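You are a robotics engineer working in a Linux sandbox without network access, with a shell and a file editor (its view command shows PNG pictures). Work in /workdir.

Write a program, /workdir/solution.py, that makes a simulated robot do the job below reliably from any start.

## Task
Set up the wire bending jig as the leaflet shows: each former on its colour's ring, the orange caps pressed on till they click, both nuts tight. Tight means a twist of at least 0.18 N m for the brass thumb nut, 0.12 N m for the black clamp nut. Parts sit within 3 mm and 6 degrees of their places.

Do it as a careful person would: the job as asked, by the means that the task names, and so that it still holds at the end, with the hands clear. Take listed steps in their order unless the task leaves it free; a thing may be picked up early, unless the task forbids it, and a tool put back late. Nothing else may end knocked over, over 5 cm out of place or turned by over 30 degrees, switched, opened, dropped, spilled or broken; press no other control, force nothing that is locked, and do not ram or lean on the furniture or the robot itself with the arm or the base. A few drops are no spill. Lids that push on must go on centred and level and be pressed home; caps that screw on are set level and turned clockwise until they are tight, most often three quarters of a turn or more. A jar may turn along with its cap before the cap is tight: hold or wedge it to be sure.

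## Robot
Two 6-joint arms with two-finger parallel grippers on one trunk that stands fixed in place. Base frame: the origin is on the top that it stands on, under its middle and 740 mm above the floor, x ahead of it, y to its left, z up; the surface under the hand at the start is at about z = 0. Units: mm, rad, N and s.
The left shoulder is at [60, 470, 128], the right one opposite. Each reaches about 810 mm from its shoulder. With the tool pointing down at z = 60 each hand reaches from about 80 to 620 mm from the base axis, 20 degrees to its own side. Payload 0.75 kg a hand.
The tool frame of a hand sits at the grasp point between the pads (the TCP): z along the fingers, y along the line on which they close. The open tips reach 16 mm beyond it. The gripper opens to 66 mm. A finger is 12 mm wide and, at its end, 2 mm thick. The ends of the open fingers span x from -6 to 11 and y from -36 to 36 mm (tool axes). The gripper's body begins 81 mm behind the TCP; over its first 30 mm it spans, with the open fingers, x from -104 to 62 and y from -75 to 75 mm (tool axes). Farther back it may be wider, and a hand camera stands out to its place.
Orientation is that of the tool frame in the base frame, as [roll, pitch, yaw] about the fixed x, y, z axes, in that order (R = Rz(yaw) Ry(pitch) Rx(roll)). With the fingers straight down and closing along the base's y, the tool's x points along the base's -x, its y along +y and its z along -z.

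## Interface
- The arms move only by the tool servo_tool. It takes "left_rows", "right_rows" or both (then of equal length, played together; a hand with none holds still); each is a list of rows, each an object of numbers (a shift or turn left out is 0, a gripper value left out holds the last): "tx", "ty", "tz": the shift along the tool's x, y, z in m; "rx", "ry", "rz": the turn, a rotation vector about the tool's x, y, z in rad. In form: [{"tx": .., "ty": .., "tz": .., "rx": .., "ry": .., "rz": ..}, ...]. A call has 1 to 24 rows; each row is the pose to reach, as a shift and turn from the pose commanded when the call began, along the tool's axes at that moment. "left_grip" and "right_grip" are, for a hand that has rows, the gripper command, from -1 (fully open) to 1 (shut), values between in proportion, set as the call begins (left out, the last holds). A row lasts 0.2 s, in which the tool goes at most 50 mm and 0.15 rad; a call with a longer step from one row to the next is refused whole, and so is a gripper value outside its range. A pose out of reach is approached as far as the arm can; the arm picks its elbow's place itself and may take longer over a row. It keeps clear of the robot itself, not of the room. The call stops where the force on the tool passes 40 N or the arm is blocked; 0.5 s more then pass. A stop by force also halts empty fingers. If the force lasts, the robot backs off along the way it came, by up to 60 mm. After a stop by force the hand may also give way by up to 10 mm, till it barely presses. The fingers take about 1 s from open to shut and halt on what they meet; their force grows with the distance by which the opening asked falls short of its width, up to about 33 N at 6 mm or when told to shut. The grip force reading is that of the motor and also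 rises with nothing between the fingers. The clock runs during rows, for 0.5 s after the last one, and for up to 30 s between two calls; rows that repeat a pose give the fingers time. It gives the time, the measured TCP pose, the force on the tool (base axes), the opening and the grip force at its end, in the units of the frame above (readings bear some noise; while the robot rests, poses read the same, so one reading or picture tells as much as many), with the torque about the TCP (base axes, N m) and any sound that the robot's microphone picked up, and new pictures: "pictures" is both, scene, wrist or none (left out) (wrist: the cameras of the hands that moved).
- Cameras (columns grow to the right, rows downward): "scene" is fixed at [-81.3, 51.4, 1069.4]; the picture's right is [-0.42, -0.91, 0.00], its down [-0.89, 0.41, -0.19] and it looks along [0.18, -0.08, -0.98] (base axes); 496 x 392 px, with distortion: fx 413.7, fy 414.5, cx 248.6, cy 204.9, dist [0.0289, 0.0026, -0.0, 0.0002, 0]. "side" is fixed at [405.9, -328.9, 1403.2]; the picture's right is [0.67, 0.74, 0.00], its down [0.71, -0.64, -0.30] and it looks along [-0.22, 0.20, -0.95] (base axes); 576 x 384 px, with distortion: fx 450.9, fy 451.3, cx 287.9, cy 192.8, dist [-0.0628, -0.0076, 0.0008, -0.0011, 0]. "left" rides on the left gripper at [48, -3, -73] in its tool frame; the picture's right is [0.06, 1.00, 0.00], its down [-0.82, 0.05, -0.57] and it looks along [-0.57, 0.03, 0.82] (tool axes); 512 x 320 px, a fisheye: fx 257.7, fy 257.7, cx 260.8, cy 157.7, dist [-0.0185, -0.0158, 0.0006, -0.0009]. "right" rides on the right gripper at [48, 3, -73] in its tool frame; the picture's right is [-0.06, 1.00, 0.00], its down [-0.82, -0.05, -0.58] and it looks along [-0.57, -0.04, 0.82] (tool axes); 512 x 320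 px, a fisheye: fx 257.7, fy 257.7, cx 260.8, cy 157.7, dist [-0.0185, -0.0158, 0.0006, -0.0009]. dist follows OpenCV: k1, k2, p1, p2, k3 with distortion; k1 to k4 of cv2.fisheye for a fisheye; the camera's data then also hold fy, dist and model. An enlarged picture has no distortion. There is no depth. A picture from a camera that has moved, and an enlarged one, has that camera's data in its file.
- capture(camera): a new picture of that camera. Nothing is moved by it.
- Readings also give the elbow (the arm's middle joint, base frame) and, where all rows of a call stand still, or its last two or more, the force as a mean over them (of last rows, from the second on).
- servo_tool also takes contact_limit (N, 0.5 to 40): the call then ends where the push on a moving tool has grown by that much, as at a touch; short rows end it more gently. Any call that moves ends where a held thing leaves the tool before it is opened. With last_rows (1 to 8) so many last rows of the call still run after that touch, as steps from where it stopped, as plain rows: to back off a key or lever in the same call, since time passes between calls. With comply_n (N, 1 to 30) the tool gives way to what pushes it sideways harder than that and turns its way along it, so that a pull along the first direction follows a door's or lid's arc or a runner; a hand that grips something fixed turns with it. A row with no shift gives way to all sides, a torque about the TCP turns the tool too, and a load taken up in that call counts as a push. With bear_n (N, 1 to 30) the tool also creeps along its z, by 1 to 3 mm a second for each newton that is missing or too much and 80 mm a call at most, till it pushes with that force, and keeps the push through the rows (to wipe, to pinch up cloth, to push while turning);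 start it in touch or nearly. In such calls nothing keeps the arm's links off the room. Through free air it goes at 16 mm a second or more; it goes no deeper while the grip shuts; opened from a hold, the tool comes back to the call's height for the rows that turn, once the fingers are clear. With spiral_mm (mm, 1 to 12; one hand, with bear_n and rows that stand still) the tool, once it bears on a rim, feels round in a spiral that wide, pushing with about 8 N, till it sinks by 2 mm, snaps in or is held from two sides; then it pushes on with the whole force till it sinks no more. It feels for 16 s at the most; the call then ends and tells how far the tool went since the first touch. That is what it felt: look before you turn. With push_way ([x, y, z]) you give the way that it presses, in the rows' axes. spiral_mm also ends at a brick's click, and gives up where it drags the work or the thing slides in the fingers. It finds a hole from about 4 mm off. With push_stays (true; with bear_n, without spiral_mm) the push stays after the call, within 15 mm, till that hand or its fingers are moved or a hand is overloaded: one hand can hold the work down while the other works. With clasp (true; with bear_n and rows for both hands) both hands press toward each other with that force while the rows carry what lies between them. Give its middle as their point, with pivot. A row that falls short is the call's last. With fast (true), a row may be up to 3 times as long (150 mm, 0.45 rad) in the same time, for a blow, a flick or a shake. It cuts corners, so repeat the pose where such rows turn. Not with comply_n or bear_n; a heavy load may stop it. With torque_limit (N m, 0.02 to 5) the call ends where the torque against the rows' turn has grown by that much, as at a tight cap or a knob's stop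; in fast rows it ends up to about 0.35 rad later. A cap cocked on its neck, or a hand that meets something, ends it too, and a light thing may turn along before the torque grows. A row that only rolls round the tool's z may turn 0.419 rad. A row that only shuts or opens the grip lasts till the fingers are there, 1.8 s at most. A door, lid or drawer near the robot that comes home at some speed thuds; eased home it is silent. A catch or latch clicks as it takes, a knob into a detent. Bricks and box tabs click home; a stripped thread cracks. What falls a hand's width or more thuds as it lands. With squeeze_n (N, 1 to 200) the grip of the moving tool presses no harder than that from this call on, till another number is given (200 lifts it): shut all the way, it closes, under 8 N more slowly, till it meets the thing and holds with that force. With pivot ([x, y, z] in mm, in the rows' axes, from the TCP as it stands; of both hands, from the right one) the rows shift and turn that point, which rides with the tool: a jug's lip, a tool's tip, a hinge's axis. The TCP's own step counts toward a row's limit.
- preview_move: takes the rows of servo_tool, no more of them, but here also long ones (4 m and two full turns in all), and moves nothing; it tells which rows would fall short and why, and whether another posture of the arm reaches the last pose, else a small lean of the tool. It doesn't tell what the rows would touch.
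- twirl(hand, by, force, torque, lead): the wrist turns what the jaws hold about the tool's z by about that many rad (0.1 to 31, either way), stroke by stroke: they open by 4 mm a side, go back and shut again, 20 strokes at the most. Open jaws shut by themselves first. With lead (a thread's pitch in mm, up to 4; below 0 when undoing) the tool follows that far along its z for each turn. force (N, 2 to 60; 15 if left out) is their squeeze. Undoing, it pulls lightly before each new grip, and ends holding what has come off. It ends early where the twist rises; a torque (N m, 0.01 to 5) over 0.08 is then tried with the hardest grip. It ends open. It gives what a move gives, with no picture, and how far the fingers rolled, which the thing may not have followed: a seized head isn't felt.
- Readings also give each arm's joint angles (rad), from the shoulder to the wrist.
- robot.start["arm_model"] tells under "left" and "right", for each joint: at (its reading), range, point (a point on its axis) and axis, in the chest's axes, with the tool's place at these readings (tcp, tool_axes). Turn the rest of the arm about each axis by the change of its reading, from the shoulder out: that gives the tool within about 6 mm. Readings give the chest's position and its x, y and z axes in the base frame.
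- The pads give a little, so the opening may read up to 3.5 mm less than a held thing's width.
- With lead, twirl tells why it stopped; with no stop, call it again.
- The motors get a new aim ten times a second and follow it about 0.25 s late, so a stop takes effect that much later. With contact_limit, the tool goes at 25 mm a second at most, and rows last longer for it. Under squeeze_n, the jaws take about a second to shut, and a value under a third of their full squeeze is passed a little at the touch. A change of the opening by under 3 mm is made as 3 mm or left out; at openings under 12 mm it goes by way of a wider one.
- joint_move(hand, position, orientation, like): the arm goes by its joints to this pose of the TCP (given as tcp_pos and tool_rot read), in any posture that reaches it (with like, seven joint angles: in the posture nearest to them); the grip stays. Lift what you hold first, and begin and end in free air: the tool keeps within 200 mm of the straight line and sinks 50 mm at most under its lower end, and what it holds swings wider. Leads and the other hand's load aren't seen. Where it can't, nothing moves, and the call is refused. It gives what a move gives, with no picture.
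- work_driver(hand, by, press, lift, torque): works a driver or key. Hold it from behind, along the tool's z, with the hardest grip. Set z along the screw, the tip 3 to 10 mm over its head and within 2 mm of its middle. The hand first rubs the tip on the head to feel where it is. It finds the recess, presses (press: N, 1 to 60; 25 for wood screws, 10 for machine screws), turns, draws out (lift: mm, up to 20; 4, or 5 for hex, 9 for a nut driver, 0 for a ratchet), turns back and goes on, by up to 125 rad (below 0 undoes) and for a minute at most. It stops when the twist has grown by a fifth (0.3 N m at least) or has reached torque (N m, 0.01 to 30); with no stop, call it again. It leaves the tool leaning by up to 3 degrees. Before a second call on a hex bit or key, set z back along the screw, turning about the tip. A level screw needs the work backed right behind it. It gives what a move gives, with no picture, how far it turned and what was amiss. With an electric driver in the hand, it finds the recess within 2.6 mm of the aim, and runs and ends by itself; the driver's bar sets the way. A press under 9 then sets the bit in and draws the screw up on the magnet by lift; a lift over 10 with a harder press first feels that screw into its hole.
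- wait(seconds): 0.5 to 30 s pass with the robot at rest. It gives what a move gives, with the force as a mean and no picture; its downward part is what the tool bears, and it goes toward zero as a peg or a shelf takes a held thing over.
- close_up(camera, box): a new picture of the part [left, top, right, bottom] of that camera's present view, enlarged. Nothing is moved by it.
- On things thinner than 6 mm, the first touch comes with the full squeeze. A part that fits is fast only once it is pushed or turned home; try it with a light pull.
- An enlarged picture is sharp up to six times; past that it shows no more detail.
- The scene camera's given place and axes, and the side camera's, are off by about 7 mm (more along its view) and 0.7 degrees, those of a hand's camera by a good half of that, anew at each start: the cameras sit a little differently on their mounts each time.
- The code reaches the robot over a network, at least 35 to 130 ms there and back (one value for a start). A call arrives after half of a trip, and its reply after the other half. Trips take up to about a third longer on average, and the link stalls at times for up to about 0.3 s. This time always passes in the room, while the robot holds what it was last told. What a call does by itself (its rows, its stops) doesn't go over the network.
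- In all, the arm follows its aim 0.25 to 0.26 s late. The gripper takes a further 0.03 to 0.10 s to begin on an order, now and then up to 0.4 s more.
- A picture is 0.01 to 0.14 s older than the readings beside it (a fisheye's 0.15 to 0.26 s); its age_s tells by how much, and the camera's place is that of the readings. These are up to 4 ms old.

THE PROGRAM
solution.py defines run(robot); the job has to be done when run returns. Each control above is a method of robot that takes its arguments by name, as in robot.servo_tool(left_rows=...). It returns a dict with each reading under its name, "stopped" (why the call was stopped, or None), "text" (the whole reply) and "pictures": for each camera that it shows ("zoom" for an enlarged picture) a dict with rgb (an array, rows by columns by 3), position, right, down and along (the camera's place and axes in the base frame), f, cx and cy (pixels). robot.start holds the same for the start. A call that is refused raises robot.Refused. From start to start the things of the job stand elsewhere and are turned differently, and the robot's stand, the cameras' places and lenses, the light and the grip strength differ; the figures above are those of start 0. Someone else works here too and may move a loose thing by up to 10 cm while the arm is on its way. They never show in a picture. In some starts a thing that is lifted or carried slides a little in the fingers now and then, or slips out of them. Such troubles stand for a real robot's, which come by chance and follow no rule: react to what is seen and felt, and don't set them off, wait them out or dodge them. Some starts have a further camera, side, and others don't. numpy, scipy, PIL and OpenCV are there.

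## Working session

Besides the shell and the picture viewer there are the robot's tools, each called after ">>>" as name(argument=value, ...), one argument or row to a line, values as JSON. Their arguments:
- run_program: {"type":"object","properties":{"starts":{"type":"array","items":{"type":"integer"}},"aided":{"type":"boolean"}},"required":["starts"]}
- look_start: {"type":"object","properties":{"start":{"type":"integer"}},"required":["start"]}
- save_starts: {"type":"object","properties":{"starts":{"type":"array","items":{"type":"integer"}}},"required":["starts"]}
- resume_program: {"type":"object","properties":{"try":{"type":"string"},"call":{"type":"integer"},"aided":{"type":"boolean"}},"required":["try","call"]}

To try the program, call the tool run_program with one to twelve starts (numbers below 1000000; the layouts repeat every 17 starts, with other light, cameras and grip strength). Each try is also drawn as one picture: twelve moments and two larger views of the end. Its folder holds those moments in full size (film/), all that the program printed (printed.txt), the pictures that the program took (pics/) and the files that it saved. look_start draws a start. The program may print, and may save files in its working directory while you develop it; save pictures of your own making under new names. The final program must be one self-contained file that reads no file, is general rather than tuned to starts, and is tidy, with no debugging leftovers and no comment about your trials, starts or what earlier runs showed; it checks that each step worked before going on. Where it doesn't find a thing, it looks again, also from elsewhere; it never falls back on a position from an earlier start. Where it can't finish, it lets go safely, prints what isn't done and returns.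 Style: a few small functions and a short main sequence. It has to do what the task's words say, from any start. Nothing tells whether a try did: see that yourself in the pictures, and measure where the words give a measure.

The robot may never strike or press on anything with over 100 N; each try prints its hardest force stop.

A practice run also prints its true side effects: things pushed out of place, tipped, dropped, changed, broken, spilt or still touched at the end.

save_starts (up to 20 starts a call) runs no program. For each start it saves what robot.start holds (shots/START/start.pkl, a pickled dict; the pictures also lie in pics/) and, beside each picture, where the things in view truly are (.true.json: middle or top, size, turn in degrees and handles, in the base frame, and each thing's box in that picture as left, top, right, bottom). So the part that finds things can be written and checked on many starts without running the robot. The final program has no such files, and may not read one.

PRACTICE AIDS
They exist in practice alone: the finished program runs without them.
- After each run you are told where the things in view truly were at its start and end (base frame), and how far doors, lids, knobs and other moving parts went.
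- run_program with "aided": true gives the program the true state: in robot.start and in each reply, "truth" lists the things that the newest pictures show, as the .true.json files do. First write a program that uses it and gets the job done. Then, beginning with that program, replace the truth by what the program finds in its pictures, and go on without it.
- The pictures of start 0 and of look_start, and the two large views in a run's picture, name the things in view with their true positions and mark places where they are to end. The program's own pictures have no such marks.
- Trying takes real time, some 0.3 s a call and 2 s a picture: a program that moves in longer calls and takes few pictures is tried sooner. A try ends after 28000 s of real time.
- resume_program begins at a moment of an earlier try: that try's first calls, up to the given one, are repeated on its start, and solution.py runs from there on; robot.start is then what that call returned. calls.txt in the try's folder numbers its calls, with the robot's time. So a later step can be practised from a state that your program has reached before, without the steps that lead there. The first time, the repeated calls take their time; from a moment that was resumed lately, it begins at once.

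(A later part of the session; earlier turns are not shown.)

```bash
cd /workdir && cat src/a_base.py src/d_arm.py
```

```text
"""Sets up the wire bending jig in the leaflet's order.

Lengths are in mm and angles in rad. Poses are 4 x 4 matrices in the bench frame, whose origin lies
on the table under the middle of the jig plate. Each arm learns where its hand and camera truly are
from its views of the plate; parts are found by fitting their shapes to the hand cameras' pictures.
"""
import re
from contextlib import suppress
from dataclasses import dataclass, field
from functools import cached_property, lru_cache
from itertools import product

import cv2
import numpy as np
from numpy.linalg import inv, norm
from scipy import ndimage
from scipy.interpolate import CubicSpline
from scipy.linalg import block_diag
from scipy.spatial.transform import Rotation

# ---------------------------------------------------------------- geometry

X, Y, Z = np.eye(3)


class Setback(Exception):
    """A step did not work and has to be tried anew."""


def unit(v):
    return v / np.maximum(norm(v, axis=-1, keepdims=True), 1e-9)


def dot(a, b):
    return (a * b).sum(-1)


def angle(a, b):
    return np.arccos(np.clip(dot(unit(a), unit(b)), -1, 1))


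def heading(a):
    return np.stack([np.cos(a), np.sin(a), np.zeros_like(a)], -1)


def frame(origin=(0, 0, 0), axes=np.eye(3)):
    origin = np.asarray(origin, float)
    pose = np.zeros(np.broadcast_shapes(origin.shape[:-1], axes.shape[:-2]) + (4, 4))
    pose[..., :3, :3], pose[..., :3, 3], pose[..., 3, 3] = axes, origin, 1
    return pose


def turn(vector):
    """The pose that turns by a rotation vector."""
    vector = np.array(vector, float)
    return frame(axes=Rotation.from_rotvec(vector.reshape(-1, 3)).as_matrix().reshape(vector.shape + (3,)))


def to_pose(step):
    """The pose for six numbers: a shift and a rotation vector."""
    return frame(step[..., :3]) @ turn(step[..., 3:])


def to_step(pose):
    vector = Rotation.from_matrix(pose[..., :3, :3].reshape(-1, 3, 3)).as_rotvec()
    return np.concatenate([pose[..., :3, 3], vector.reshape(pose.shape[:-2] + (3,))], -1)


def rotate(pose, vectors):
    return vectors @ np.swapaxes(pose[..., :3, :3], -1, -2)


def apply(pose, points):
    return rotate(pose, points) + (pose[..., None, :3, 3] if pose.ndim > 2 else pose[:3, 3])


def spin(angles, axis=Z):
    return turn(np.multiply.outer(angles, axis))


def circle(count):
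    return np.arange(count) * 2 * np.pi / count


def downward(place, yaw, pitch=0.0, roll=0.0):
    """A tool pose with the fingers down and the camera looking ahead along the yaw."""
    return frame(place) @ spin(yaw) @ spin(np.pi + pitch, Y) @ spin(roll, X)


def robust_step(slopes, misses, scales, prior, pull, weights=1.0):
    """Solves slopes @ step = misses despite outliers; the prior draws the step toward pull."""
    step = np.zeros((slopes.shape[-1], 1))
    for scale in scales:
        trust = weights / (1 + (((slopes @ step)[..., 0] - misses) / scale) ** 2) ** 2
        weighted = np.swapaxes(slopes * trust[..., None], -1, -2)
        information = weighted @ slopes
        step = np.linalg.solve(information + prior, weighted @ misses[..., None] + prior @ pull[..., None])
    return step[..., 0], information


# ---------------------------------------------------------------- the jig and its parts

SHEET, MAT_HEIGHT = 15.0, 10.0
MAT_HALF = np.array([90.0, 100.0])
SHEET_HALF = np.array([75.3, 170.3])
RINGS = {"red": (36, -62, 23.2), "green": (46, -126, 15.7), "blue": (-2, -146, 12.7),
         "yellow": (-38, -82, 19.2), "purple": (-46, -28, 9.7)}
AXLES = [(24, 8), (-16, 33), (24, 58)]
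SPINDLE, STUD, SOCKET = (28, 130), (-56, -148), (-40, 98)
PRINTED_WIRE = [[(6.5, 149.1), (-9.8, 141.2), (-25.4, 132.1), (-33.4, 123.2), (-38.7, 112.4)],
                [(-25.9, 82), (-16.4, 74.6), (-0.8, 66), (4.3, 62.6), (8, 57.8), (7.7, 52.2), (1.9, 40.9),
                 (0.1, 35.2), (0.8, 29.7), (6.3, 18.1), (8.3, 12.6), (7.5, 7.2), (2.8, 2.9), (-8.7, -2.5),
                 (-31, -10.3)]]


# ---------------------------------------------------------------- the arms

JOINT_LOW = np.array([-2.2, -0.8, 0.3, -2.2, 0.35, -2.95])
JOINT_HIGH = np.array([2.2, 1.36, 2.8, 2.2, 2.12, 2.95])
FRICTION = np.array([5.3, 8.8, 6.2, 1.6, 1.5, 4.1]) / 1000
ERROR_SPREAD = np.r_[[0.05] * 6, 0.03, 0.03, 0.02, 0.02, 25, 25, 8, 0.015, 0.015, 0.05, [0.7] * 3, [0.005] * 3]
UNMODELLED = np.diag(np.repeat([0.45, 0.0025], 3) ** 2)
OPEN = 66.0


class Arm:
    """One arm with its camera. Its joints are reckoned from the tool's pose as the motors read it."""

    def __init__(self, robot, name):
        self.robot, self.name, self.side = robot, name, 1 if name == "left" else -1
        model = robot.start["arm_model"][name]
        links = np.array([*np.array(model["point"])[[1, 3, 5]], model["tcp"]])
        self.shoulder = links[0] + robot.start["chest position"]
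        self.lengths = norm(np.diff(links, axis=0), axis=1)
        self.base = frame(self.shoulder)
        self.errors, self.views, self.rest = np.zeros(len(ERROR_SPREAD)), [], np.zeros(6)
        self.white, self.heard = np.ones(3), ""
        self.read(robot.start)
        self.aim = self.joints
        camera = robot.start["pictures"][name]
        axes = Rotation.from_matrix(np.c_[camera["right"], camera["down"], camera["along"]]).as_matrix()
        self.mount = inv(self.forward(self.joints)) @ frame(camera["position"] - self.shoulder, axes)

    def read(self, reply):
        axes = Rotation.from_euler("xyz", reply[self.name + "_tool_rot"]).as_matrix()
        self.joints = self.backward(frame(reply[self.name + "_tcp_pos"] - self.shoulder, axes))
        self.gap, self.reply = reply[self.name + "_finger_gap"], reply
        self.heard += reply.get("heard", "")
        return reply

    def ask(self, control, **arguments):
        try:
            return getattr(self.robot, control)(**arguments)
        except self.robot.Refused as refusal:
            raise Setback(f"the robot refused a call ({refusal})") from None

    def elbow_and_wrist(self, q):
        out, upper, fore = heading(q[..., 0]), q[..., 1:2], q[..., 1:2] + q[..., 2:3]
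        elbow = self.lengths[0] * (out * np.sin(upper) + Z * np.cos(upper))
        return elbow, elbow + self.lengths[1] * (out * np.sin(fore) + Z * np.cos(fore))

    def forward(self, q):
        """The tool's pose from the shoulder, for an arm without errors."""
        pose = frame(self.elbow_and_wrist(q)[1]) @ turn(q[..., :1] * Z) @ turn((q[..., 1:2] + q[..., 2:3]) * Y)
        return pose @ turn(q[..., 3:4] * Z) @ turn(q[..., 4:5] * Y) @ turn(q[..., 5:] * Z) @ frame(self.lengths[2] * Z)

    def backward(self, pose):
        upper, fore, hand = self.lengths
        wrist = pose[..., :3, 3] - hand * pose[..., :3, 2]
        swing = np.arctan2(wrist[..., 1], wrist[..., 0])
        bend = np.arccos(np.clip((dot(wrist, wrist) - upper ** 2 - fore ** 2) / (2 * upper * fore), -1, 1))
        lean = angle(wrist, Z) - np.arctan2(fore * np.sin(bend), upper + fore * np.cos(bend))
        r = turn(-(lean + bend)[..., None] * Y) @ turn(-swing[..., None] * Z) @ pose
        return np.stack([swing, lean, bend, np.arctan2(r[..., 1, 2], r[..., 0, 2]), angle(r[..., :3, 2], Z),
                         np.arctan2(r[..., 2, 1], -r[..., 2, 0])], -1)

    def bent(self, q, errors):
        """What the joints are truly off by: their offsets and their sag under the arm's weight."""
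        upper, fore = np.sin(q[..., 1]), np.sin(q[..., 1] + q[..., 2])
        pitch = np.cos(q[..., 1] + q[..., 2]) * np.sin(q[..., 4]) + fore * np.cos(q[..., 3]) * np.cos(q[..., 4])
        load = np.stack([upper + 0.55 * fore, fore, -fore * np.sin(q[..., 3]) * np.sin(q[..., 4]), pitch], -1)
        return errors[..., :6] + (errors[..., 6:10] * load) @ np.eye(6)[1:5]

    def modelled(self, q, errors):
        arm = self.forward(q + self.bent(q, errors))
        return self.base @ to_pose(errors[..., 10:16]) @ arm @ to_pose(errors[..., 16:])

    def unexplained(self, q):
        """What the model missed at the latest view of the plate; it fades away from that posture."""
        near = np.exp(-(norm((q - self.views[-1][0])[..., :5], axis=-1) / 0.5) ** 4) if self.views else 0 * q[..., 0]
        return to_pose(near[..., None] * self.rest)

    def pose_at(self, q):
        return self.unexplained(q) @ self.modelled(q, self.errors)

    @property
    def pose(self):
        return self.pose_at(self.joints)

    def joints_for(self, pose, roll=0.0):
        """The posture for a pose, with the last joint within half a turn of roll."""
        base, target = self.base @ to_pose(self.errors[10:16]), pose @ inv(to_pose(self.errors[16:]))
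        q = self.backward(inv(base) @ target)
        for _ in range(2):
            q = self.backward(inv(self.unexplained(q) @ base) @ target) - self.bent(q, self.errors)
        q[..., 5] = roll + (q[..., 5] - roll + np.pi) % (2 * np.pi) - np.pi
        return q

    @property
    def foot(self):
        return apply(self.base, self.errors[10:13])

    def drawn_in(self, pose):
        """The pose, moved toward the arm's foot till the elbow is well bent."""
        while self.joints_for(pose)[2] < 0.7:
            pose = frame(10 * unit(self.foot - pose[:3, 3]) * [1, 1, 0]) @ pose
        return pose

    def learn(self, pose, covariance):
        """Fits the arm's errors anew, now that the tool has been seen at this pose."""
        self.views.append((self.joints, pose, inv(np.linalg.cholesky(covariance + UNMODELLED))))
        q, seen, weights = map(np.array, zip(*self.views[:12], *self.views[12:][-40:]))
        nudges = np.vstack([0 * ERROR_SPREAD, 1e-3 * np.diag(ERROR_SPREAD)])
        for _ in range(3 if len(q) < 6 else 1):
            misses = to_step(inv(self.modelled(q, (self.errors + nudges)[:, None])) @ seen)
            misses = (weights @ misses[..., None]).reshape(len(nudges), -1)
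            step, _ = robust_step((misses[0] - misses[1:]).T / 1e-3, misses[0], (1e3, 6, 6), np.eye(len(ERROR_SPREAD)),
                                  -self.errors / ERROR_SPREAD)
            self.errors = self.errors + step * ERROR_SPREAD
        model = self.modelled(self.joints, self.errors)
        miss = UNMODELLED @ np.linalg.solve(covariance + UNMODELLED, to_step(inv(model) @ pose))
        self.rest = to_step(model @ to_pose(miss) @ inv(model))

    def look(self, place=None, width=0.0):
        """The camera's whole view, or an enlarged one that is about that wide around a place."""
        if place is None:
            data = self.ask("capture", camera=self.name)["pictures"][self.name]
        else:
            whole = Shot(self.robot.start["pictures"][self.name], self.pose, self.mount, self.gap, self.white)
            half = int(np.clip(whole.data["f"] * np.arctan(width / 2 / norm(place - whole.pose[:3, 3])), 28, 158))
            u, v = np.clip(whole.project(place), half, np.array(whole.rgb.shape[1::-1]) - half).astype(int).tolist()
            data = self.ask("close_up", camera=self.name, box=[u - half, v - half, u + half, v + half])["pictures"]["zoom"]
        return Shot(data, self.pose, self.mount, self.gap, self.white)

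    def rows(self, postures):
        steps = to_step(inv(self.forward(self.aim)) @ self.forward(np.array(postures))) / np.repeat([1000, 1], 3)
        for before, vector in zip(steps[:, 3:], steps[1:, 3:]):
            vector -= 2 * np.pi * unit(vector) * (norm(vector - before) > np.pi)
        return {self.name + "_rows": [dict(zip(("tx", "ty", "tz", "rx", "ry", "rz"), step)) for step in steps.tolist()]}

    def play(self, path, gap=None, **limit):
        """Commands a run of joint postures, one a row."""
        grip = {} if gap is None else {self.name + "_grip": float(np.clip(1 - 2 * gap / OPEN, -1, 1))}
        for postures in np.array_split(path, -(-len(path) // 24)):
            stopped = self.read(self.ask("servo_tool", **self.rows(postures), **grip, **limit))["stopped"]
            self.aim = self.joints if stopped else postures[-1]
            if stopped and (not limit or "left the tool" in stopped):
                raise Setback(f"the {self.name} arm was {stopped}")

    def paced(self, corners, speed):
        """Rows along a line of postures, eased in and out, at about that many mm a row."""
        fine = np.vstack([along_line(np.array(corners), np.arange(6) / 6), corners[-1]])
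        poses = self.forward(fine)
        steps = to_step(inv(poses[:-1]) @ poses[1:])
        run = np.r_[0, np.cumsum(np.maximum(norm(steps[:, :3], axis=1) / speed, norm(steps[:, 3:], axis=1) / 0.115))]
        pace = np.r_[0.5, np.ones(max(int(np.ceil(run[-1] - 1)), 0)), 0.5]
        return [np.array([np.interp(s, run, joint) for joint in fine.T]) for s in np.cumsum(pace) / pace.sum() * run[-1]]

    def follow(self, corners, speed, gap=None):
        """Moves along a line of postures, leading each joint by its friction so that it ends on its aim."""
        path = np.array(self.paced([self.joints, *corners], speed))
        led = path + FRICTION * np.clip(np.diff([self.joints, *path], axis=0) / 0.001, -1, 1)
        self.play([*led, led[-1], led[-1], path[-1]], gap)

    def anchor(self):
        """In free air, takes what the joints lag behind their aim for an offset of the command."""
        self.aim = self.joints - np.clip(0.7 * (self.joints - self.aim), -0.004, 0.004)

    def line(self, pose, speed=14.0):
        """Moves the tool straight to a pose; where it is held up, it pushes with about 1 N for each mm."""
        start = self.pose
        steps = np.outer(np.arange(1, 5) / 4, to_step(inv(start) @ pose))
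        self.follow(self.joints_for(start @ to_pose(steps), self.joints[5]), speed)

    def route(self, pose, height):
        """The postures on the way to a pose, at no less than this height."""
        way, heights = (self.joints, self.joints_for(pose)), np.maximum([self.pose[2, 3], pose[2, 3]], height)
        for count in (2, 22):
            way = np.linspace(*way, count)
            poses = self.pose_at(way)
            poses[:, 2, 3] = np.linspace(*heights, count)
            way = np.clip(self.joints_for(poses, way[:, 5]), JOINT_LOW - 0.05, JOINT_HIGH + 0.05)
        return way

    def allows(self, above, pose, margin):
        """Whether the robot lets the tool come down to these two poses, and by the margin nearer to its own body."""
        nearer = frame(margin * unit((self.foot - pose[:3, 3]) * [1, 1, 0]))
        postures = [*self.route(above, 150)[::3], *self.joints_for(nearer @ [above, pose])]
        short = self.ask("preview_move", **self.rows(postures)).get(self.name + " hand would fall short", "")
        return all(int(row) < len(postures) - 1 for row in re.findall(r"\d+", short.split("(")[0]))

    def miss(self, pose):
        """How far the fingertips are from where this pose has them."""
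        return apply(self.pose, TIP) - apply(pose, TIP)

    def settle(self, pose, tolerance):
        """Works the tool onto a pose against the joints' friction. Returns whether it got near."""
        for _ in range(6):
            if norm(self.miss(pose) * [1, 1, 0.5]) < tolerance or norm(self.miss(pose)) > 5:
                break
            self.anchor()
            self.line(pose)
        return norm(self.miss(pose)) < 3

    def seek(self):
        """Bears down and feels round in a spiral. A stop at a touch leaves the aim where the tool is."""
        down = -self.pose[2, :3]
        self.play([self.aim] * 4, bear_n=6, spiral_mm=3, push_way=down.tolist())
        if not self.reply["stopped"]:
            self.play([self.backward(self.forward(self.aim) @ frame(6 * down))], contact_limit=0.5)

    def grip(self, gap):
        self.play([self.joints] * 4, gap)
```

```bash
cd /workdir && cat src/h_job.py
```

```text
# ---------------------------------------------------------------- handling

FINE = ((4, 12), (2.5, 6), (1.8, 3), (1.2, 1), (0.9, 1), (0.7, 1))
ROLL_END = 2.85


def resight(arm, part, spread):
    """The part's pose as the arm sees it from where it is, and how well it matches."""
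    shot = arm.look(part.place, 2 * norm(part.kind.half) + 30)
    (pose,), (score,) = fit(part.kind, [shot], part.pose[None], FINE[:4], [*spread, 0.003, 0.003, 0.03], 0.01, 0.2)
    return pose, score


def approach(bench, journey, failed):
    """Brings open fingers over the part, for the best grasp that the robot allows. Returns the arm and the hold."""
    part = journey.part
    for margin, (arm, hold, pose) in product((3, 0), journey.grasps(failed)):
        above, gap = pose @ hold @ frame(-(part.kind.half[2] + 18) * Z), part.kind.width(hold) + SPARE
        if abs(arm.gap - gap) > 3:
            arm.grip(gap)
        if take_turn(bench, arm).allows(above, pose @ hold, margin):
            bench.move(arm, above)
            part.pose = pose
            return arm, hold
    raise Setback("no way was found to take it")


def grasp(arm, part, hold):
    """Closes the fingers on the part."""
    pose, score = resight(arm, part, (3, 3, 1.5))
    if score < 0.18:
        raise Setback("it is no longer where it was")
    part.pose = pose
    arm.line(pose @ hold, 9)
    if not arm.settle(pose @ hold, 0.9):
        raise Setback("the fingers did not get round it")
    pinch(arm, part.kind.width(hold))


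def pinch(arm, width):
    arm.grip(0)
    if not -4.5 < arm.gap - width < 2.5:
        raise Setback("the fingers missed it")


def measure_hold(arm, kind, held, drops, spread):
    """How the part truly sits in the fingers. It may have slid down by one of the drops, and be off by spread."""
    shot = arm.look(held[:3, 3], 2 * norm(kind.half) + 25)
    fits = [fit(kind, [shot], frame([-drop * Z]) @ held, FINE[1:], [*spread, 0.004, 0.004, 0.004], 0.01, 0.4) for drop in drops]
    (pose,), (score,) = fits[np.argmax([score[0] - 0.03 * (drop > 0) for (_, score), drop in zip(fits, drops)])]
    D('hold',score,(pose-held)[:3,3]); LOG.put('held',(LOG.k,kind.name,inv(arm.pose)@pose,inv(arm.pose)@held))  # DEV
    if arm.gap < 5 or score < 0.06:
        raise Setback("it was not seen in the fingers")
    return inv(pose) @ arm.pose


def sight_plate(bench, arm):
    """Has the arm learn from a view of the plate where it is now."""
    shot = arm.look()
    for reaches, doubt in (((6, 4, 3, 2, 2), 1.5), ((20, 12, 8, 6, 4, 3, 2, 2), 5)):
        covariance = track_plate(shot, reaches, doubt, shot.covered([part.points for part in bench.parts]))
        if covariance is not None:
            return arm.learn(shot.tool, covariance)


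def carry(bench, journey, arm, hold):
    """Takes the part over its seat, or over a place where it is to be taken anew. Returns its goal and the hold."""
    kind = journey.part.kind
    goal, held = journey.goal(arm, hold), frame(journey.part.place, (arm.pose @ inv(hold))[:3, :3])
    hold = measure_hold(arm, kind, held, [0], (0.8, 0.8, 0.3))
    hover = frame((kind.pin - kind.level + 3 if journey.on_pin(goal) else 5) * Z) @ goal
    arm.line(frame(30 * Z) @ arm.pose)
    bench.move(arm, frame(7 * Z) @ hover @ hold)
    hold = measure_hold(arm, kind, arm.pose @ inv(hold), [0, 4, 8], (0.25, 0.25, 2.5))
    if journey.on_pin(goal):
        journey.part.pose = arm.pose @ inv(hold)
        sight_plate(bench, arm)
    arm.line(hover @ hold, 4)
    arm.settle(hover @ hold, 0.45 if journey.on_pin(goal) else 2)
    return goal, hold


def sink(arm, target):
    """Lowers the tool in short steps till it has this pose or is held up. Returns the height that is left."""
    height, before = arm.miss(target)[2], np.inf
    while 1 < height < before - 1.5:
        arm.line(frame(max(height - 6, -1.5) * Z) @ target, 4)
        height, before = arm.miss(target)[2], height
        D('  sink',arm.miss(target),arm.reply[arm.name+'_ft_force'],arm.gap)  # DEV
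    return height


def thread(arm, target):
    """Lowers the part onto its pin, feeling for the way in wherever it meets a rim."""
    for _ in range(4):
        if sink(arm, target) < 3.5:
            return
        D('SEEK',arm.miss(target))  # DEV
        arm.seek()
        D('  sought',arm.miss(target))  # DEV
    raise Setback("it would not go down")


def press(arm, target):
    """Pushes a cap on till it clicks."""
    for beyond in (3, 6, 9, 12, 15):
        if "snap" not in arm.heard:
            arm.line(frame(-beyond * Z) @ target, 4)
            D('  press',beyond,arm.miss(target),arm.reply[arm.name+'_ft_force'])  # DEV
    if "snap" not in arm.heard:
        raise Setback("it did not click")


class Spanner:
    """An arm that turns a nut down its thread."""

    def __init__(self, arm, kind, seated, hold):
        self.arm, self.kind, self.seated, self.hold = arm, kind, seated, hold
        self.first, self.height = arm.joints_for(seated @ hold)[5], arm.miss(seated @ hold)[2]
        self.idle = [0.1]

    def poses(self, rolls, lift=0.0):
        """The tool's poses on the nut for these angles of the wrist's last joint."""
        return frame((max(self.height, 0) + lift) * Z) @ self.seated @ spin(self.first - rolls) @ self.hold

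    def turn_by(self, amount, **limit):
        """Turns the nut clockwise under a light push. Returns the twist that is read then."""
        arm, start = self.arm, self.arm.joints[5]
        rolls = start + np.minimum(np.arange(0.11, amount + 0.4, 0.11), amount)
        arm.play(arm.joints_for(self.poses(rolls, -2)), **limit)
        self.height -= self.kind.pitch * (arm.joints[5] - start) / (2 * np.pi)
        D('  roll',amount,arm.joints[5],self.height,'M',arm.reply[arm.name+'_moment'][2],arm.gap,arm.miss(self.poses(arm.joints[5])))  # DEV
        return arm.reply[arm.name + "_moment"][2]

    def stroke(self):
        """Turns as far as the wrist goes or the nut lets it. Returns the twist that the nut stood up to."""
        while self.arm.joints[5] < ROLL_END - 0.35:
            twist = self.turn_by(min(1.9, ROLL_END - 0.2 - self.arm.joints[5]), torque_limit=0.1)
            if self.arm.reply["stopped"] or twist > np.median(self.idle) + 0.15:
                return np.mean(sorted(self.turn_by(0.05) for _ in range(5))[2:]) - np.median(self.idle)
            self.idle.append(twist)
        return 0.0

    def grip_anew(self):
        arm, width = self.arm, self.kind.width(self.hold)
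        arm.grip(width + SPARE)
        arm.follow(arm.joints_for(self.poses(np.linspace(arm.joints[5], -ROLL_END, 12))), 14)
        arm.anchor()
        if not arm.settle(self.poses(-ROLL_END), 0.8):
            raise Setback("the fingers did not get round it")
        pinch(arm, width)

    def tighten(self):
        for _ in range(12):
            if self.stroke() > 1.15 * self.kind.torque and self.height < 2.5:
                return
            self.grip_anew()
        raise Setback("it did not get tight")


def put_back(bench, arm, pose):
    """Sets what the fingers hold down where they took it."""
    if arm.gap > 5:
        bench.move(arm, frame(15 * Z) @ pose)
        sink(arm, pose)


def let_go(arm):
    arm.grip(min(arm.gap + SPARE + 2, OPEN))
    arm.line(frame(35 * Z) @ arm.pose)


def deliver(bench, journey, arm, hold):
    """Gets the grasped part onto its pin, or onto free ground. Returns the hold that it then has."""
    part, origin = journey.part, arm.pose
    try:
        goal, hold = carry(bench, journey, arm, hold)
        if journey.on_pin(goal):
            thread(arm, frame(THREAD_TURNS * part.kind.pitch * Z) @ goal @ hold)
        elif sink(arm, goal @ hold) > 6:
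            bench.fixed.append(post(goal[:3, 3], 10, goal[2, 3]))
            raise Setback("something lies where it was to be put down")
    except Setback:
        put_back(bench, arm, origin)
        part.pose = arm.pose @ inv(hold)
        raise
    part.pose = goal
    return hold


def handle(bench, journey, failed):
    """Takes the part once. Returns whether it went home, and notes if it is then seen in its place."""
    part, kind = journey.part, journey.part.kind
    arm, hold = approach(bench, journey, failed)
    failed.append(arm.pose)
    try:
        grasp(arm, part, hold)
        arm.heard = ""
        if not (journey.on_pin(part.pose) and kind.torque):
            hold = deliver(bench, journey, arm, hold)
        if journey.on_pin(part.pose):
            part.pose = journey.nearest_seat(part.pose)
            if kind is CAP:
                press(arm, part.pose @ hold)
            if kind.torque:
                Spanner(arm, kind, part.pose, hold).tighten()
    finally:
        let_go(arm)
    failed.pop()
    if not journey.on_pin(part.pose):
        return False
    pose, score = resight(arm, part, (1, 1, 3))
    part.placed = score > 0.12 and journey.on_seat(pose)
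    return True


def fit_part(bench, kind, seat):
    """Gets one part home, in as many goes as it takes to turn it upright and to make up for mishaps."""
    failed, home = [], False
    for _ in range(10):
        try:
            part = find(bench, kind)
            journey, part.score = Journey(bench, part, seat), 1.0
            part.placed = home and journey.on_seat(part.pose)
            home = part.placed or handle(bench, journey, failed)
            if part.placed:
                return
        except Setback as setback:
            if "was found." in f"{setback}.": raise  # DEV
            print(f"Trying the {kind.name} again: {setback}.")
            D('SETBACK',setback)  # DEV
            home = False
    raise Setback(f"the {kind.name} could not be fitted")


def run(robot):
    bench = Bench([Arm(robot, "left"), Arm(robot, "right")])
    steps = [(kind, seat) for kind in KINDS for seat in kind.seats]
    steps = [s for s in steps if s[0] in ORDER]  # DEV
    try:
        get_to_know(bench)
        while steps:
            fit_part(bench, *steps[0])
            steps.pop(0)
        print("The jig is set up.")
    except Setback as setback:
        print(f"Stopped: {setback}. Not fitted:", ", ".join(kind.name for kind, _ in steps))
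    for arm in bench.arms:
        with suppress(Setback):
            park(bench, arm)
ORDER=KINDS  # DEV
```

```bash
cd /workdir && cat src/b_sight.py src/c_parts.py
```

```text
# ---------------------------------------------------------------- pictures

ANY, GREY = (-99, 999), (-1, 0.26)
BLACK, TABLE_COLOUR = (ANY, GREY, (-1, 0.45)), ((95, 180), (0.1, 0.45), ANY)
TIP = np.array([2.6, 0.0, 16.0])
FINGER_END = np.array([(8.66, 7.15, -16), (5, 1.43, 0), (5, -0.07, 0), (-5, -0.07, 0), (-10.38, 1.38, -16)])
FINGER_OUTLINE = np.array([(-28, 3.5, -66), (-5.5, -0.4, 0.5), (5.3, -0.4, 0.5), (5.3, 1.9, 0.5), (15, 16, -40),
                           (24, 15, -52), (25, 27, -53), (10, 45, -80), (-20, 5, -90)])


def both_fingers(points, gap):
    """Points given from one fingertip, as they lie on each finger in the tool frame."""
    return [(points + TIP + gap / 2 * Y) * [1, side, 1] for side in (1, -1)]


def along_line(corners, fractions):
    return np.concatenate([a + np.outer(fractions, b - a) for a, b in zip(corners, corners[1:])])


def sample(image, pixels):
    """The image's values at an array of pixel places."""
    flat = np.float32(pixels).reshape(-1, 2)
    padded = np.resize(flat, (len(flat) // 512 + 1, 512, 2))
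    values = cv2.remap(image, padded, None, cv2.INTER_LINEAR, borderMode=cv2.BORDER_REPLICATE)
    return values.reshape((-1,) + image.shape[2:])[:len(flat)].reshape(pixels.shape[:-1] + image.shape[2:])


class Shot:
    """A hand camera's picture, with the camera's pose."""

    def __init__(self, data, tool, mount, gap, white):
        self.data, self.pose, self.mount, self.gap = data, tool @ mount, mount, gap
        self.rgb = np.float32(data["rgb"] / (255 * white))
        self.fisheye = data.get("model") == "fisheye"
        self.middle = np.array([data["cx"], data["cy"]])

    @property
    def tool(self):
        return self.pose @ inv(self.mount)

    def pixels(self, points):
        """Where points given in the camera's frame show."""
        if self.fisheye:
            off = norm(points[..., :2], axis=-1) + 1e-9
            bearing = np.minimum(np.arctan2(off, points[..., 2]), 1.5)
            scale = bearing * np.polyval([*self.data["dist"][::-1], 1], bearing ** 2) / off
        else:
            scale = 1 / np.maximum(points[..., 2], 1)
        return self.middle + self.data["f"] * scale[..., None] * points[..., :2]

    def project(self, points):
        return self.pixels(apply(inv(self.pose), points))

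    @cached_property
    def clear(self):
        """1 where the view is blocked neither by the fingers nor by the picture's rim."""
        mask = np.zeros(self.rgb.shape[:2], np.float32)
        mask[3:-3, 3:-3] = 1
        if self.fisheye:
            mask *= cv2.circle(np.zeros_like(mask), tuple(map(int, self.middle)), 250, 1, -1)
        for outline in both_fingers(FINGER_OUTLINE, self.gap):
            points = along_line(np.vstack([outline, outline[:1]]), np.arange(8) / 8)
            cv2.fillPoly(mask, [np.int32(self.pixels(apply(inv(self.mount), points)))], 0)
        return cv2.erode(mask, np.ones((5, 5)))

    @cached_property
    def smooth(self):
        return cv2.GaussianBlur(self.rgb, (0, 0), 0.6 if self.fisheye else 1.0)

    @cached_property
    def hsv(self):
        hue, saturation, value = cv2.split(cv2.cvtColor(self.smooth, cv2.COLOR_RGB2HSV))
        return (hue + 40) % 360 - 40, saturation * value / (value + 0.05), value

    def likeness(self, colour):
        """From 0 to 1, how well each pixel lies in these ranges of hue, saturation and value."""
        inside = np.prod([np.clip(0.5 + np.minimum(channel - low, high - channel) / blur, 0, 1)
                          for channel, (low, high), blur in zip(self.hsv, colour, (8, 0.1, 0.2))], 0)
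        return inside * (1 - self.likeness(TABLE_COLOUR)) if colour[1] == GREY else inside

    def shows(self, pixels):
        return sample(self.clear, pixels) > 0.9

    def covered(self, bodies):
        """1 where one of these clouds of points hides the view."""
        mask = np.zeros_like(self.clear)
        for points in bodies:
            cv2.fillConvexPoly(mask, cv2.convexHull(np.int32(self.project(points))), 1)
        return cv2.dilate(mask, np.ones((5, 5)))

    def across(self, pose, points, tangents):
        """For edge points of a body at a pose: pixels, edge normals and their response to a move of the body."""
        moved = inv(self.pose) @ pose @ to_pose(np.vstack([np.zeros(6), 1e-4 * np.eye(6)]))
        pixels = self.pixels(apply(moved, points))
        normals = unit(self.pixels(apply(moved[0], points + 0.1 * tangents)) - pixels[0])[:, ::-1] * [1, -1]
        return pixels[0], normals, dot(pixels[1:] - pixels[0], normals).T / 1e-4


def profiles(image, pixels, normals, offsets):
    """The image's values across each edge point, averaged a little along the edge."""
    lines = pixels[:, None] + offsets[:, None] * normals[:, None]
    return sum(sample(image, lines + side * normals[:, None, ::-1] * [1, -1]) for side in (-1.2, 0, 1.2)) / 3


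def peaks(response, offsets):
    """The offset and height of each row's peak; a peak at the row's end has no height."""
    rows, best = np.arange(len(response)), response.argmax(1)
    inner = np.clip(best, 1, len(offsets) - 2)
    before, at, after = (response[rows, inner + k] for k in (-1, 0, 1))
    shift = np.clip(0.5 * (before - after) / np.minimum(before - 2 * at + after, -1e-9), -1, 1)
    return offsets[inner] + shift * (offsets[1] - offsets[0]), at * (best == inner)


def brightening(image, pixels, normals, reach, lines=False):
    """The offset and strength of the steepest rise (for lines: the deepest dip) across each edge point."""
    offsets = np.arange(-reach - 3, reach + 3.01, 0.5)
    values = profiles(image, pixels, normals, offsets)
    response = np.where(np.reshape(lines, (-1, 1)), 7.5 * ndimage.gaussian_filter1d(values, 2.5, order=2),
                        2 * ndimage.gaussian_filter1d(values, 1.5, order=1))
    return peaks(response[:, 6:-6], offsets[6:-6])


@lru_cache
def sheet_marks():
    """Points on the sheet's border (sort 0), rings (1) and printed wire (2), with their tangents."""
    marks = []
    for out in (X, -X, Y, -Y):
        side = np.cross(Z, out)
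        reach, length = abs(out[:2]) @ SHEET_HALF, abs(side[:2]) @ SHEET_HALF
        marks += [(reach * out + s * side, side, 0) for s in np.arange(3 - length, length - 2, 3)]
    for x, y, radius in RINGS.values():
        for out, side in product(heading(np.arange(0, 2 * np.pi, 3 / radius)), (1, -1)):
            marks.append(([x, y, 0] + (radius + 2.1 * side) * out, side * np.cross(out, Z), 1))
    for wire in PRINTED_WIRE:
        run = np.r_[0, np.cumsum(norm(np.diff(wire, axis=0), axis=1))]
        curve = CubicSpline(run, np.c_[wire, 0 * run])
        marks += [(curve(s), unit(curve(s, 1)), 2) for s in np.arange(0, run[-1], 2)]
    points, tangents, sorts = map(np.array, zip(*marks))
    return points + SHEET * Z, tangents, sorts


def track_plate(shot, reaches, doubt, cover=None):
    """Corrects the shot's pose by the plate's print. Returns the covariance of the tool's pose, or None."""
    points, tangents, sorts = sheet_marks()
    image = shot.rgb.min(2) / np.percentile(shot.rgb.min(2), 95)
    visible = shot.clear if cover is None else shot.clear * (1 - cover)
    tool = believed = shot.tool
    nearness = np.minimum(170 / norm(points - shot.pose[:3, 3], axis=1), 1) ** np.where(sorts == 0, 5, 1)
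    points, tangents = apply(inv(tool), points), rotate(inv(tool), tangents)
    prior = np.diag(np.repeat([0.3, 60], 3) ** 2) / doubt ** 2
    for reach in reaches:
        pixels, normals, slopes = shot.across(tool, points, tangents)
        misses, strength = brightening(image, pixels, normals, reach, sorts == 2)
        seen = (sample(visible, pixels) > 0.9) & ((sorts == 0) | (reach < 10))
        used = seen & (strength > 0.025) & (sample(visible, pixels + misses[:, None] * normals) > 0.9)
        step, information = robust_step(slopes[used], misses[used], np.geomspace(reach, max(0.3, reach / 12), 7),
                                        prior, to_step(inv(tool) @ believed), nearness[used])
        tool = tool @ to_pose(step)
    agreeing = (abs(slopes @ step - misses)[used] < 0.8).sum()
    if agreeing < max(70, 0.45 * seen.sum()):
        return None
    shot.pose = believed @ inv(tool) @ shot.pose
    return 0.5 ** 2 * inv(information + 1e-6 * np.eye(6))


def table_grid(low, high, pitch, height):
    xs, ys = (np.arange(a, b, pitch) for a, b in zip(low, high))
    return np.stack(np.broadcast_arrays(xs[:, None], ys, float(height)), -1)


def from_above(shots, images, grid):
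    """The pictures laid onto a level grid and averaged, the steeper views counting for more."""
    total, weights = 0, 1e-9
    for shot, image in zip(shots, images):
        pixels = shot.project(grid)
        weight = shot.shows(pixels) * unit(shot.pose[:3, 3] - grid)[..., 2] ** 6
        total, weights = total + weight * sample(image, pixels), weights + weight
    return total / weights, weights > 0.02


def spot(view, grid, half, yaws):
    """The pose of the rectangle inside which a view from above is most positive, and round which most negative."""
    cells, yaws = table_grid((-220, -220), (221, 221), grid[1, 0, 0] - grid[0, 0, 0], 0), np.radians(yaws)
    outside = ((abs(rotate(turn(-yaw * Z), cells)[..., :2]) - half).max(-1) for yaw in yaws)
    matches = np.array([cv2.filter2D(view, -1, np.interp(out, (-2, 2, 12, 16), (1, -1, -1, 0)),
                                     borderType=cv2.BORDER_CONSTANT) for out in outside])
    k, i, j = np.unravel_index(matches.argmax(), matches.shape)
    return frame(grid[i, j] * [1, 1, 0]) @ turn(yaws[k] * Z)


def spot_plate(shot):
    """The plate's rough pose in the base frame: where a bright sheet of its size lies on darker ground."""
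    grid = table_grid((-120, -500), (680, 500), 4, SHEET)
    light = np.clip(shot.rgb.min(2) / np.percentile(shot.rgb.min(2), 95), 0.35, 0.75) - 0.55
    return spot(sample(light * shot.clear, shot.project(grid)), grid, SHEET_HALF, range(-30, 31, 3))


def sheet_colour(shot):
    """The tint that the white sheet has in this camera."""
    pixels = shot.project(table_grid(-SHEET_HALF + 5, SHEET_HALF - 4, 5, SHEET))
    colours = sample(np.float32(shot.data["rgb"]), pixels)[shot.shows(pixels)]
    colours = colours[colours.max(1) <= max(245, np.percentile(colours.max(1), 30))]
    return np.median(colours / (colours.mean(1, keepdims=True) + 1e-6), 0)


def fit_mount(shots):
    """The camera's pose in the tool frame, from the outline of the fingertips; None if it doesn't show."""
    change = np.eye(4)
    prior = np.diag(np.repeat([0.05, 1500], 3) ** 2)
    for reach in (60, 50, 35, 20, 10, 5, 3, 3):
        found = []
        for shot in shots:
            image = np.log(shot.rgb.mean(2) + 0.15)
            for outline, side in zip(both_fingers(FINGER_END, shot.gap), (1, -1)):
                long_edges = np.repeat([True, False, True, True], 12)
                points = along_line(outline, np.linspace(0.12, 0.88, 12))[long_edges]
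                tangents = side * np.repeat(unit(outline[:-1] - outline[1:]), 12, 0)[long_edges]
                pixels, normals, slopes = shot.across(shot.tool @ change, points, tangents)
                misses, strength = brightening(image, pixels, normals, reach)
                found.append(np.c_[slopes, misses][strength > 0.03])
        found = np.vstack(found)
        step, _ = robust_step(found[:, :6], found[:, 6], np.geomspace(reach, reach / 4, 6), prior, -to_step(change))
        change = change @ to_pose(step)
    agreeing = (abs(found[:, :6] @ step - found[:, 6]) < 1.5).sum()
    return inv(change) @ shots[0].mount if agreeing > 40 * len(shots) else None



# ---------------------------------------------------------------- finding parts

SMOOTH, CREASE, GROOVE, HOLE, OUTLINE = range(5)
EDGE_WORTH = np.array([0, 0.7, 0.6, 1.0, 1.0])


def ring(radius, z, first, second, out, sort, count):
    """Edge points round the axis. The two faces' normals and the way out are given as (outward, upward)."""
    return [(radius * way + z * Z, np.cross(Z, way), *(r * way + up * Z for r, up in (first, second, out)), sort)
            for way in heading(np.arange(count) * 2 * np.pi / count)]


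def turned(profile, holes, bevel, groove=0.0):
    """The edges of a round part, from its profile going up and its holes' rims, all as (radius, z)."""
    corners = np.array([(0, profile[0][1]), *profile, (0, profile[-1][1])], float)
    normals = unit(np.diff(corners, axis=0))[:, ::-1] * [1, -1]
    edges = [edge for r, z in holes for edge in ring(r, z, (0, z), (0, z), (-1, 0), HOLE, 16)]
    for corner, below, above in zip(profile, normals, normals[1:]):
        out, sort = below + above, CREASE if below @ above < 0.72 else SMOOTH
        edges += ring(*(corner - bevel * (1 - below @ above) * out), below, above, out, sort, 32)
    radius, ways = corners[:, 0].max(), heading(np.arange(33) * np.pi / 16)
    low, high = corners[corners[:, 0] == radius, 1]
    edges += [(radius * unit(a + b) + z * Z, Z, a, b, a + b, SMOOTH)
              for a, b in zip(ways, ways[1:]) for z in np.linspace(low + 1.5, high - 1.5, 6) if abs(z) >= groove]
    for z in (groove, -groove) if groove else ():
        edges += ring(radius, z, (1, 0), (1, 0), (0, -z), GROOVE, 20)
    return [np.array(column) for column in zip(*edges)]


def slotted(half, bevel=0.3):
    """The edges of a block with a slot in its top."""
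    edges = []
    for (a, b, along), s, t in product(((X, Y, Z), (Y, Z, X), (Z, X, Y)), (1, -1), (1, -1)):
        edges += [((s * a + t * b + f * along) * (half - bevel), along, s * a, t * b, s * a + t * b, CREASE)
                  for f in np.linspace(-0.8, 0.8, 2 * round(along @ half / 4))]
    for s, t, f in product((1, -1), (1, -1), np.linspace(0.2, 0.85, 4)):
        edges.append((s * X + (t * Y + f * Z) * half, Z, t * Y, t * Y, -s * X, HOLE))
        edges.append((s * X + (t * f * Y + Z) * half, Y, Z, Z, -s * X, HOLE))
    return [np.array(column) for column in zip(*edges)]


@dataclass(eq=False)
class Kind:
    """A sort of part. Its frame lies in its middle, with z pointing up once it is in place.

    It is laid out on one side of the plate. Level is how high it sits over the sheet, pin the top of what takes it.
    A nut has the pitch of its thread and the torque at which it is tight.
    """
    name: str
    side: int
    colour: tuple
    edges: list
    seats: list
    level: float
    pin: float
    pitch: float = 0.0
    torque: float = 0.0

    @cached_property
    def half(self):
        return self.edges[0].max(0)

    def seated(self, seat):
        return frame([*seat, SHEET + 0.6 + self.level + self.half[2]])

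    def width(self, holds):
        """Its width between the fingers."""
        return 2 * (self.half[abs(holds[..., :3, 1]).argmax(-1)])


def former(colour, radius, hue, saturation):
    return Kind(colour + " former", -1, (hue, (saturation, 2), ANY),
                turned([(radius, -10), (radius, 10)], [(3.2, 10), (4.8, -10)], 0.25), [RINGS[colour][:2]], 0, 16)


CLAMP_NUT = Kind("black clamp nut", -1, BLACK,
                 turned([(8, -7.5), (12.1, -5), (12.1, 7.5)], [(3.2, 7.5), (3.2, -7.5)], 0), [STUD], 5.3, 21, 1.0, 0.12)
GUIDE = Kind("slotted wire guide", -1, BLACK, slotted(np.array([13, 7, 16])), [SOCKET], 0, 9)
ROLLER = Kind("steel roller", 1, (ANY, GREY, ANY),
              turned([(12.4, -7), (13, -6), (13, 6), (12.4, 7)], [(5.25, 7), (5.25, -7)], 0, 2), AXLES, 0, 23)
CAP = Kind("orange axle cap", 1, ((10, 39), (0.55, 2), ANY),
           turned([(8.9, -7.5), (8.9, 4.1), (4.4, 7.5)], [(3.2, -6.8)], 0.2), AXLES, 15, 23)
FORMERS = [former("purple", 9.5, (250, 295), 0.25), former("blue", 12.5, (210, 246), 0.3),
           former("green", 15.5, (118, 155), 0.37), former("yellow", 19, (43, 66), 0.45), former("red", 23, (-12, 13), 0.35)]
SPOOL = Kind("gold wire spool", 1, (ANY, GREY, (0.25, 2)),
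             turned([(27, -15), (27, 15)], [(4.5, 15), (4.5, -15)], 0, 12.5), [SPINDLE], 0, 54)
DISC = Kind("brown brake disc", 1, ((8, 29), (0.22, 0.66), ANY),
            turned([(17, -5), (17, 5)], [(4.5, 5), (4.5, -5)], 0), [SPINDLE], 30, 54)
THUMB_NUT = Kind("brass thumb nut", 1, ((31, 75), (0.48, 2), ANY),
                 turned([(9, -7.5), (14.6, -3), (14.6, 7.5)], [(4.15, 7.5), (4.15, -7.5)], 0), [SPINDLE], 39.8, 54, 1.25, 0.18)
THREAD_TURNS = 6
KINDS = [CLAMP_NUT, GUIDE, ROLLER, CAP, *FORMERS, SPOOL, DISC, THUMB_NUT]


@dataclass(eq=False)
class Part:
    kind: Kind
    pose: np.ndarray
    score: float = 0.0
    inspected: bool = False
    placed: bool = False

    @property
    def place(self):
        return self.pose[:3, 3]

    @property
    def points(self):
        return apply(self.pose, self.kind.edges[0])


def seek_edges(kind, shot, image, poses, reach):
    """For each pose and edge point: its response to a move, how far off its edge is seen, how clearly, and its worth."""
    points, tangents, first, second, outs, sorts = kind.edges
    sight = apply(inv(poses), shot.pose[None, :3, 3]) - points
    facing, also = dot(sight, first) > 0, dot(sight, second) > 0
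    sorts = np.where(facing != also, OUTLINE, sorts * facing * ((sorts != GROOVE) | (reach < 2.2)))
    which, edge = np.nonzero(sorts)
    sight, sort = unit(sight[which, edge]), sorts[which, edge]
    normals = np.cross(sight, tangents[edge])
    squareness = np.minimum(4 * np.minimum(dot(sight, first[edge]), dot(sight, second[edge])), 1)
    worth = EDGE_WORTH[sort] * norm(normals, axis=1) * np.where(sort == OUTLINE, 1, squareness)
    normals = unit(normals * dot(normals, outs[edge])[:, None])
    levers, normals = rotate(poses[which], np.stack([points[edge], normals], 1)).swapaxes(0, 1)
    pixels, beside = shot.project(poses[which, :3, 3] + levers + np.array([0 * normals, normals]))
    offsets = np.linspace(-1.35, 1.35, 23) * reach
    values = sample(image, pixels[:, None] + offsets[:, None] * (beside - pixels)[:, None])
    inner, outer, within, beyond = values[:, 1:-3, :3], values[:, 3:-1, :3], values[:, :-4, 3], values[:, 4:, 3]
    change = (outer - inner) / ((outer + inner) @ np.float32([0.015] * 3) + 0.02)[..., None]
    sort, grey = sort[:, None], kind.colour[1] == GREY
    contrast = abs(change) @ np.float32([1 / 3] * 3)
    fitting = within * np.where(sort == OUTLINE, 1 - (0.15 if grey else 0.7) * beyond, np.where(sort == CREASE, beyond, 1))
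    found = np.zeros(sorts.shape + (9,))
    found[which, edge] = np.c_[normals, np.cross(levers, normals), np.transpose(peaks(fitting * contrast / (1 + contrast) / (1 + 0.4 * (offsets[2:-2] / reach) ** 2), offsets[2:-2])),
                               worth * shot.shows(pixels)]
    return found


def fit(kind, shots, poses, stages, spread, slack, lenience=0.0):
    """Draws guessed poses onto a part's edges, keeping fewer at each stage. Returns the poses and scores, best first.

    A guess may be off by spread (three shifts, three turns). Each picture may be off by slack, and by more
    along its line of sight.
    """
    images = [np.dstack([shot.smooth, np.maximum(shot.likeness(kind.colour), lenience) * shot.clear]) for shot in shots]
    vague = [0.2 * (shot.pose[:3, 3] - poses[0, :3, 3]) / kind.half[0] for shot in shots]
    prior = inv(block_diag(np.diag(np.square(spread)), *(slack ** 2 * np.eye(3) + np.outer(v, v) for v in vague)))
    moved = np.zeros((len(poses), len(prior)))
    for reach, keep in stages:
        shifts = moved[:, 6:].reshape(len(poses), -1, 3).swapaxes(0, 1)
        found = np.stack([seek_edges(kind, shot, image, frame(shift) @ poses, reach)
                          for shot, image, shift in zip(shots, images, shifts)], 1)
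        own = (np.eye(len(shots))[:, None, :, None] * found[..., None, :3]).reshape(found.shape[:3] + (-1,))
        found = np.concatenate([found[..., 6:], found[..., :6], own], -1).reshape(len(poses), -1, 3 + len(prior))
        found = np.take_along_axis(found, np.argsort(-found[..., 2:3], 1)[:, :(found[..., 2] > 0).sum(1).max() + 1], 1)
        misses, clearness, worth, slopes = found[..., 0], found[..., 1], found[..., 2], found[..., 3:]
        step, _ = robust_step(slopes, misses, reach * np.array([1.5, 0.8, 0.5, 0.35]), prior, -moved, worth * (clearness * 3 / reach) ** 2)
        near = np.exp(-((dot(slopes, step[:, None]) - misses) / (0.3 * reach)) ** 2)
        scores = dot(worth, clearness * near) / np.sqrt(60 * len(shots) * (worth.sum(1) + 5))
        poses = frame(poses[:, :3, 3] + step[:, :3], (turn(step[:, 3:6]) @ poses)[:, :3, :3])
        best = np.argsort(-scores)[:keep]
        poses, scores, moved = poses[best], scores[best], (moved + step)[best]
    return poses, scores


def depth(kind, poses):
    """How far the part reaches down from its middle."""
    return -(poses[..., 2, :3] @ kind.edges[0].T).min(-1)


def attitudes(kind, tilts):
    """Ways in which a part may be turned, about 30 degrees apart."""
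    leans = [tilt * way for tilt in np.radians(tilts) for way in heading(np.arange(0, 6.2, 0.55 / max(np.sin(tilt), 0.01)))]
    spins = np.arange(0, np.pi, np.pi / 6 if kind is GUIDE else np.pi)
    return (turn(leans)[:, None] @ turn(np.outer(spins, Z))).reshape(-1, 4, 4)


def guesses(kind, place, turns, grounds):
    """Poses in which a part may lie about there, on ground of one of these heights."""
    upright = turns[turns[:, 2, 2] > 0.99]
    poses = np.concatenate([turns, *(frame(5 * way) @ upright for way in heading(np.arange(5) * 1.26))])
    poses = frame([*place[:2], 0] + depth(kind, poses)[:, None] * Z) @ poses
    return np.concatenate([frame(height * Z) @ poses for height in grounds])


def glimpse(kind, shots, place, grounds):
    """The rough pose of a part that may lie about there, and how well it matches these wide views."""
    rim = place + norm(kind.half) * heading(np.arange(6) * 1.05)
    shots = sorted(shots, key=lambda shot: norm(shot.pose[:3, 3] - place) - 40 * shot.shows(shot.project(rim)).sum())
    shots = [shot for shot in shots if shot.shows(shot.project(place))][:3] or shots[:1]
    turns = attitudes(kind, (0, 30, 90, 180) if kind is CAP else (0, 30, 90))
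    poses, scores = fit(kind, shots, guesses(kind, place, turns, grounds), ((6, 16), (4.5, 6), (3.5, 3), (3, 1)), [6, 6, 4, 0.3, 0.3, 0.3], 1.2)
    return poses[0], scores[0]


def locate(kind, shots, place, grounds):
    """The pose of a part that lies about there, and how well it matches these close views."""
    turns, spread = attitudes(kind, range(0, 181, 30)), np.array([10, 10, 10, 1, 1, 1])
    poses, _ = fit(kind, shots, guesses(kind, place, turns, grounds), ((7, 40), (5, 20), (3.5, 10), (2.5, 5)), spread / 2, 0.7)
    poses = np.concatenate([poses, frame(poses[0, :3, 3]) @ turns])
    poses, _ = fit(kind, shots, poses, ((3.5, 30), (2.5, 12), (2, 4)), spread / 5, 0.7)
    flipped = frame(np.outer([-3, 0, 3], Z)) @ turn(np.pi * X)
    poses = np.concatenate([poses, poses[0] @ flipped])
    poses, scores = fit(kind, shots, poses, ((2, 7), (1.5, 7), (1.2, 7)), spread / 5, 0.7)
    pose = poses[np.argmax(scores + 0.006 * poses[:, 2, 2])]
    up = pose[2, :3]
    levelling = turn(np.cross(up[2] * Z, up) * (abs(up[2]) > 0.993))
    return pose @ levelling @ spin(np.pi * (kind in (ROLLER, SPOOL, DISC) and up[2] < 0), X), scores[0]


def likely_places(kind, shots, grid, free, bare):
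    """Where on the free ground a patch of the part's colour and size shows; for a roller, its dark hole."""
    grid = grid + (19 if kind is ROLLER else 5 + 1.4 * kind.half[2]) * Z
    if kind.colour[1] != GREY:
        view, seen = from_above(shots, [shot.likeness(kind.colour) for shot in shots], grid)
    elif kind is SPOOL:
        view, seen = from_above(shots, [np.log(shot.smooth.min(2) + 0.1) for shot in shots], grid)
    else:
        view, seen = from_above(shots, [-np.log(shot.hsv[2] + 0.1) for shot in shots], grid)
    if kind.colour == BLACK:
        view += 0.5 * bare * from_above(shots, [1 - shot.likeness(TABLE_COLOUR) for shot in shots], grid * [1, 1, 0] + 12 * Z)[0]
    weight, size = 1.0 * (seen & free), (5 if kind is ROLLER else kind.half[0]) / (grid[1, 0, 0] - grid[0, 0, 0])
    patch = ndimage.gaussian_filter(view * weight, size / 2) / (ndimage.gaussian_filter(weight, size / 2) + 1e-6)
    patch = np.where(weight, patch, np.median(patch[weight == weight.max()]))
    around = [ndimage.shift(patch, 1.8 * size * way[:2], order=0, mode="nearest") for way in heading(np.arange(16) * np.pi / 8)]
    salience = (patch - np.percentile(around, 80, axis=0)) * weight
    tops = (salience == ndimage.maximum_filter(salience, 9)) & (salience > 0.1)
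    return grid[tops][np.argsort(-salience[tops])[:9]]
```

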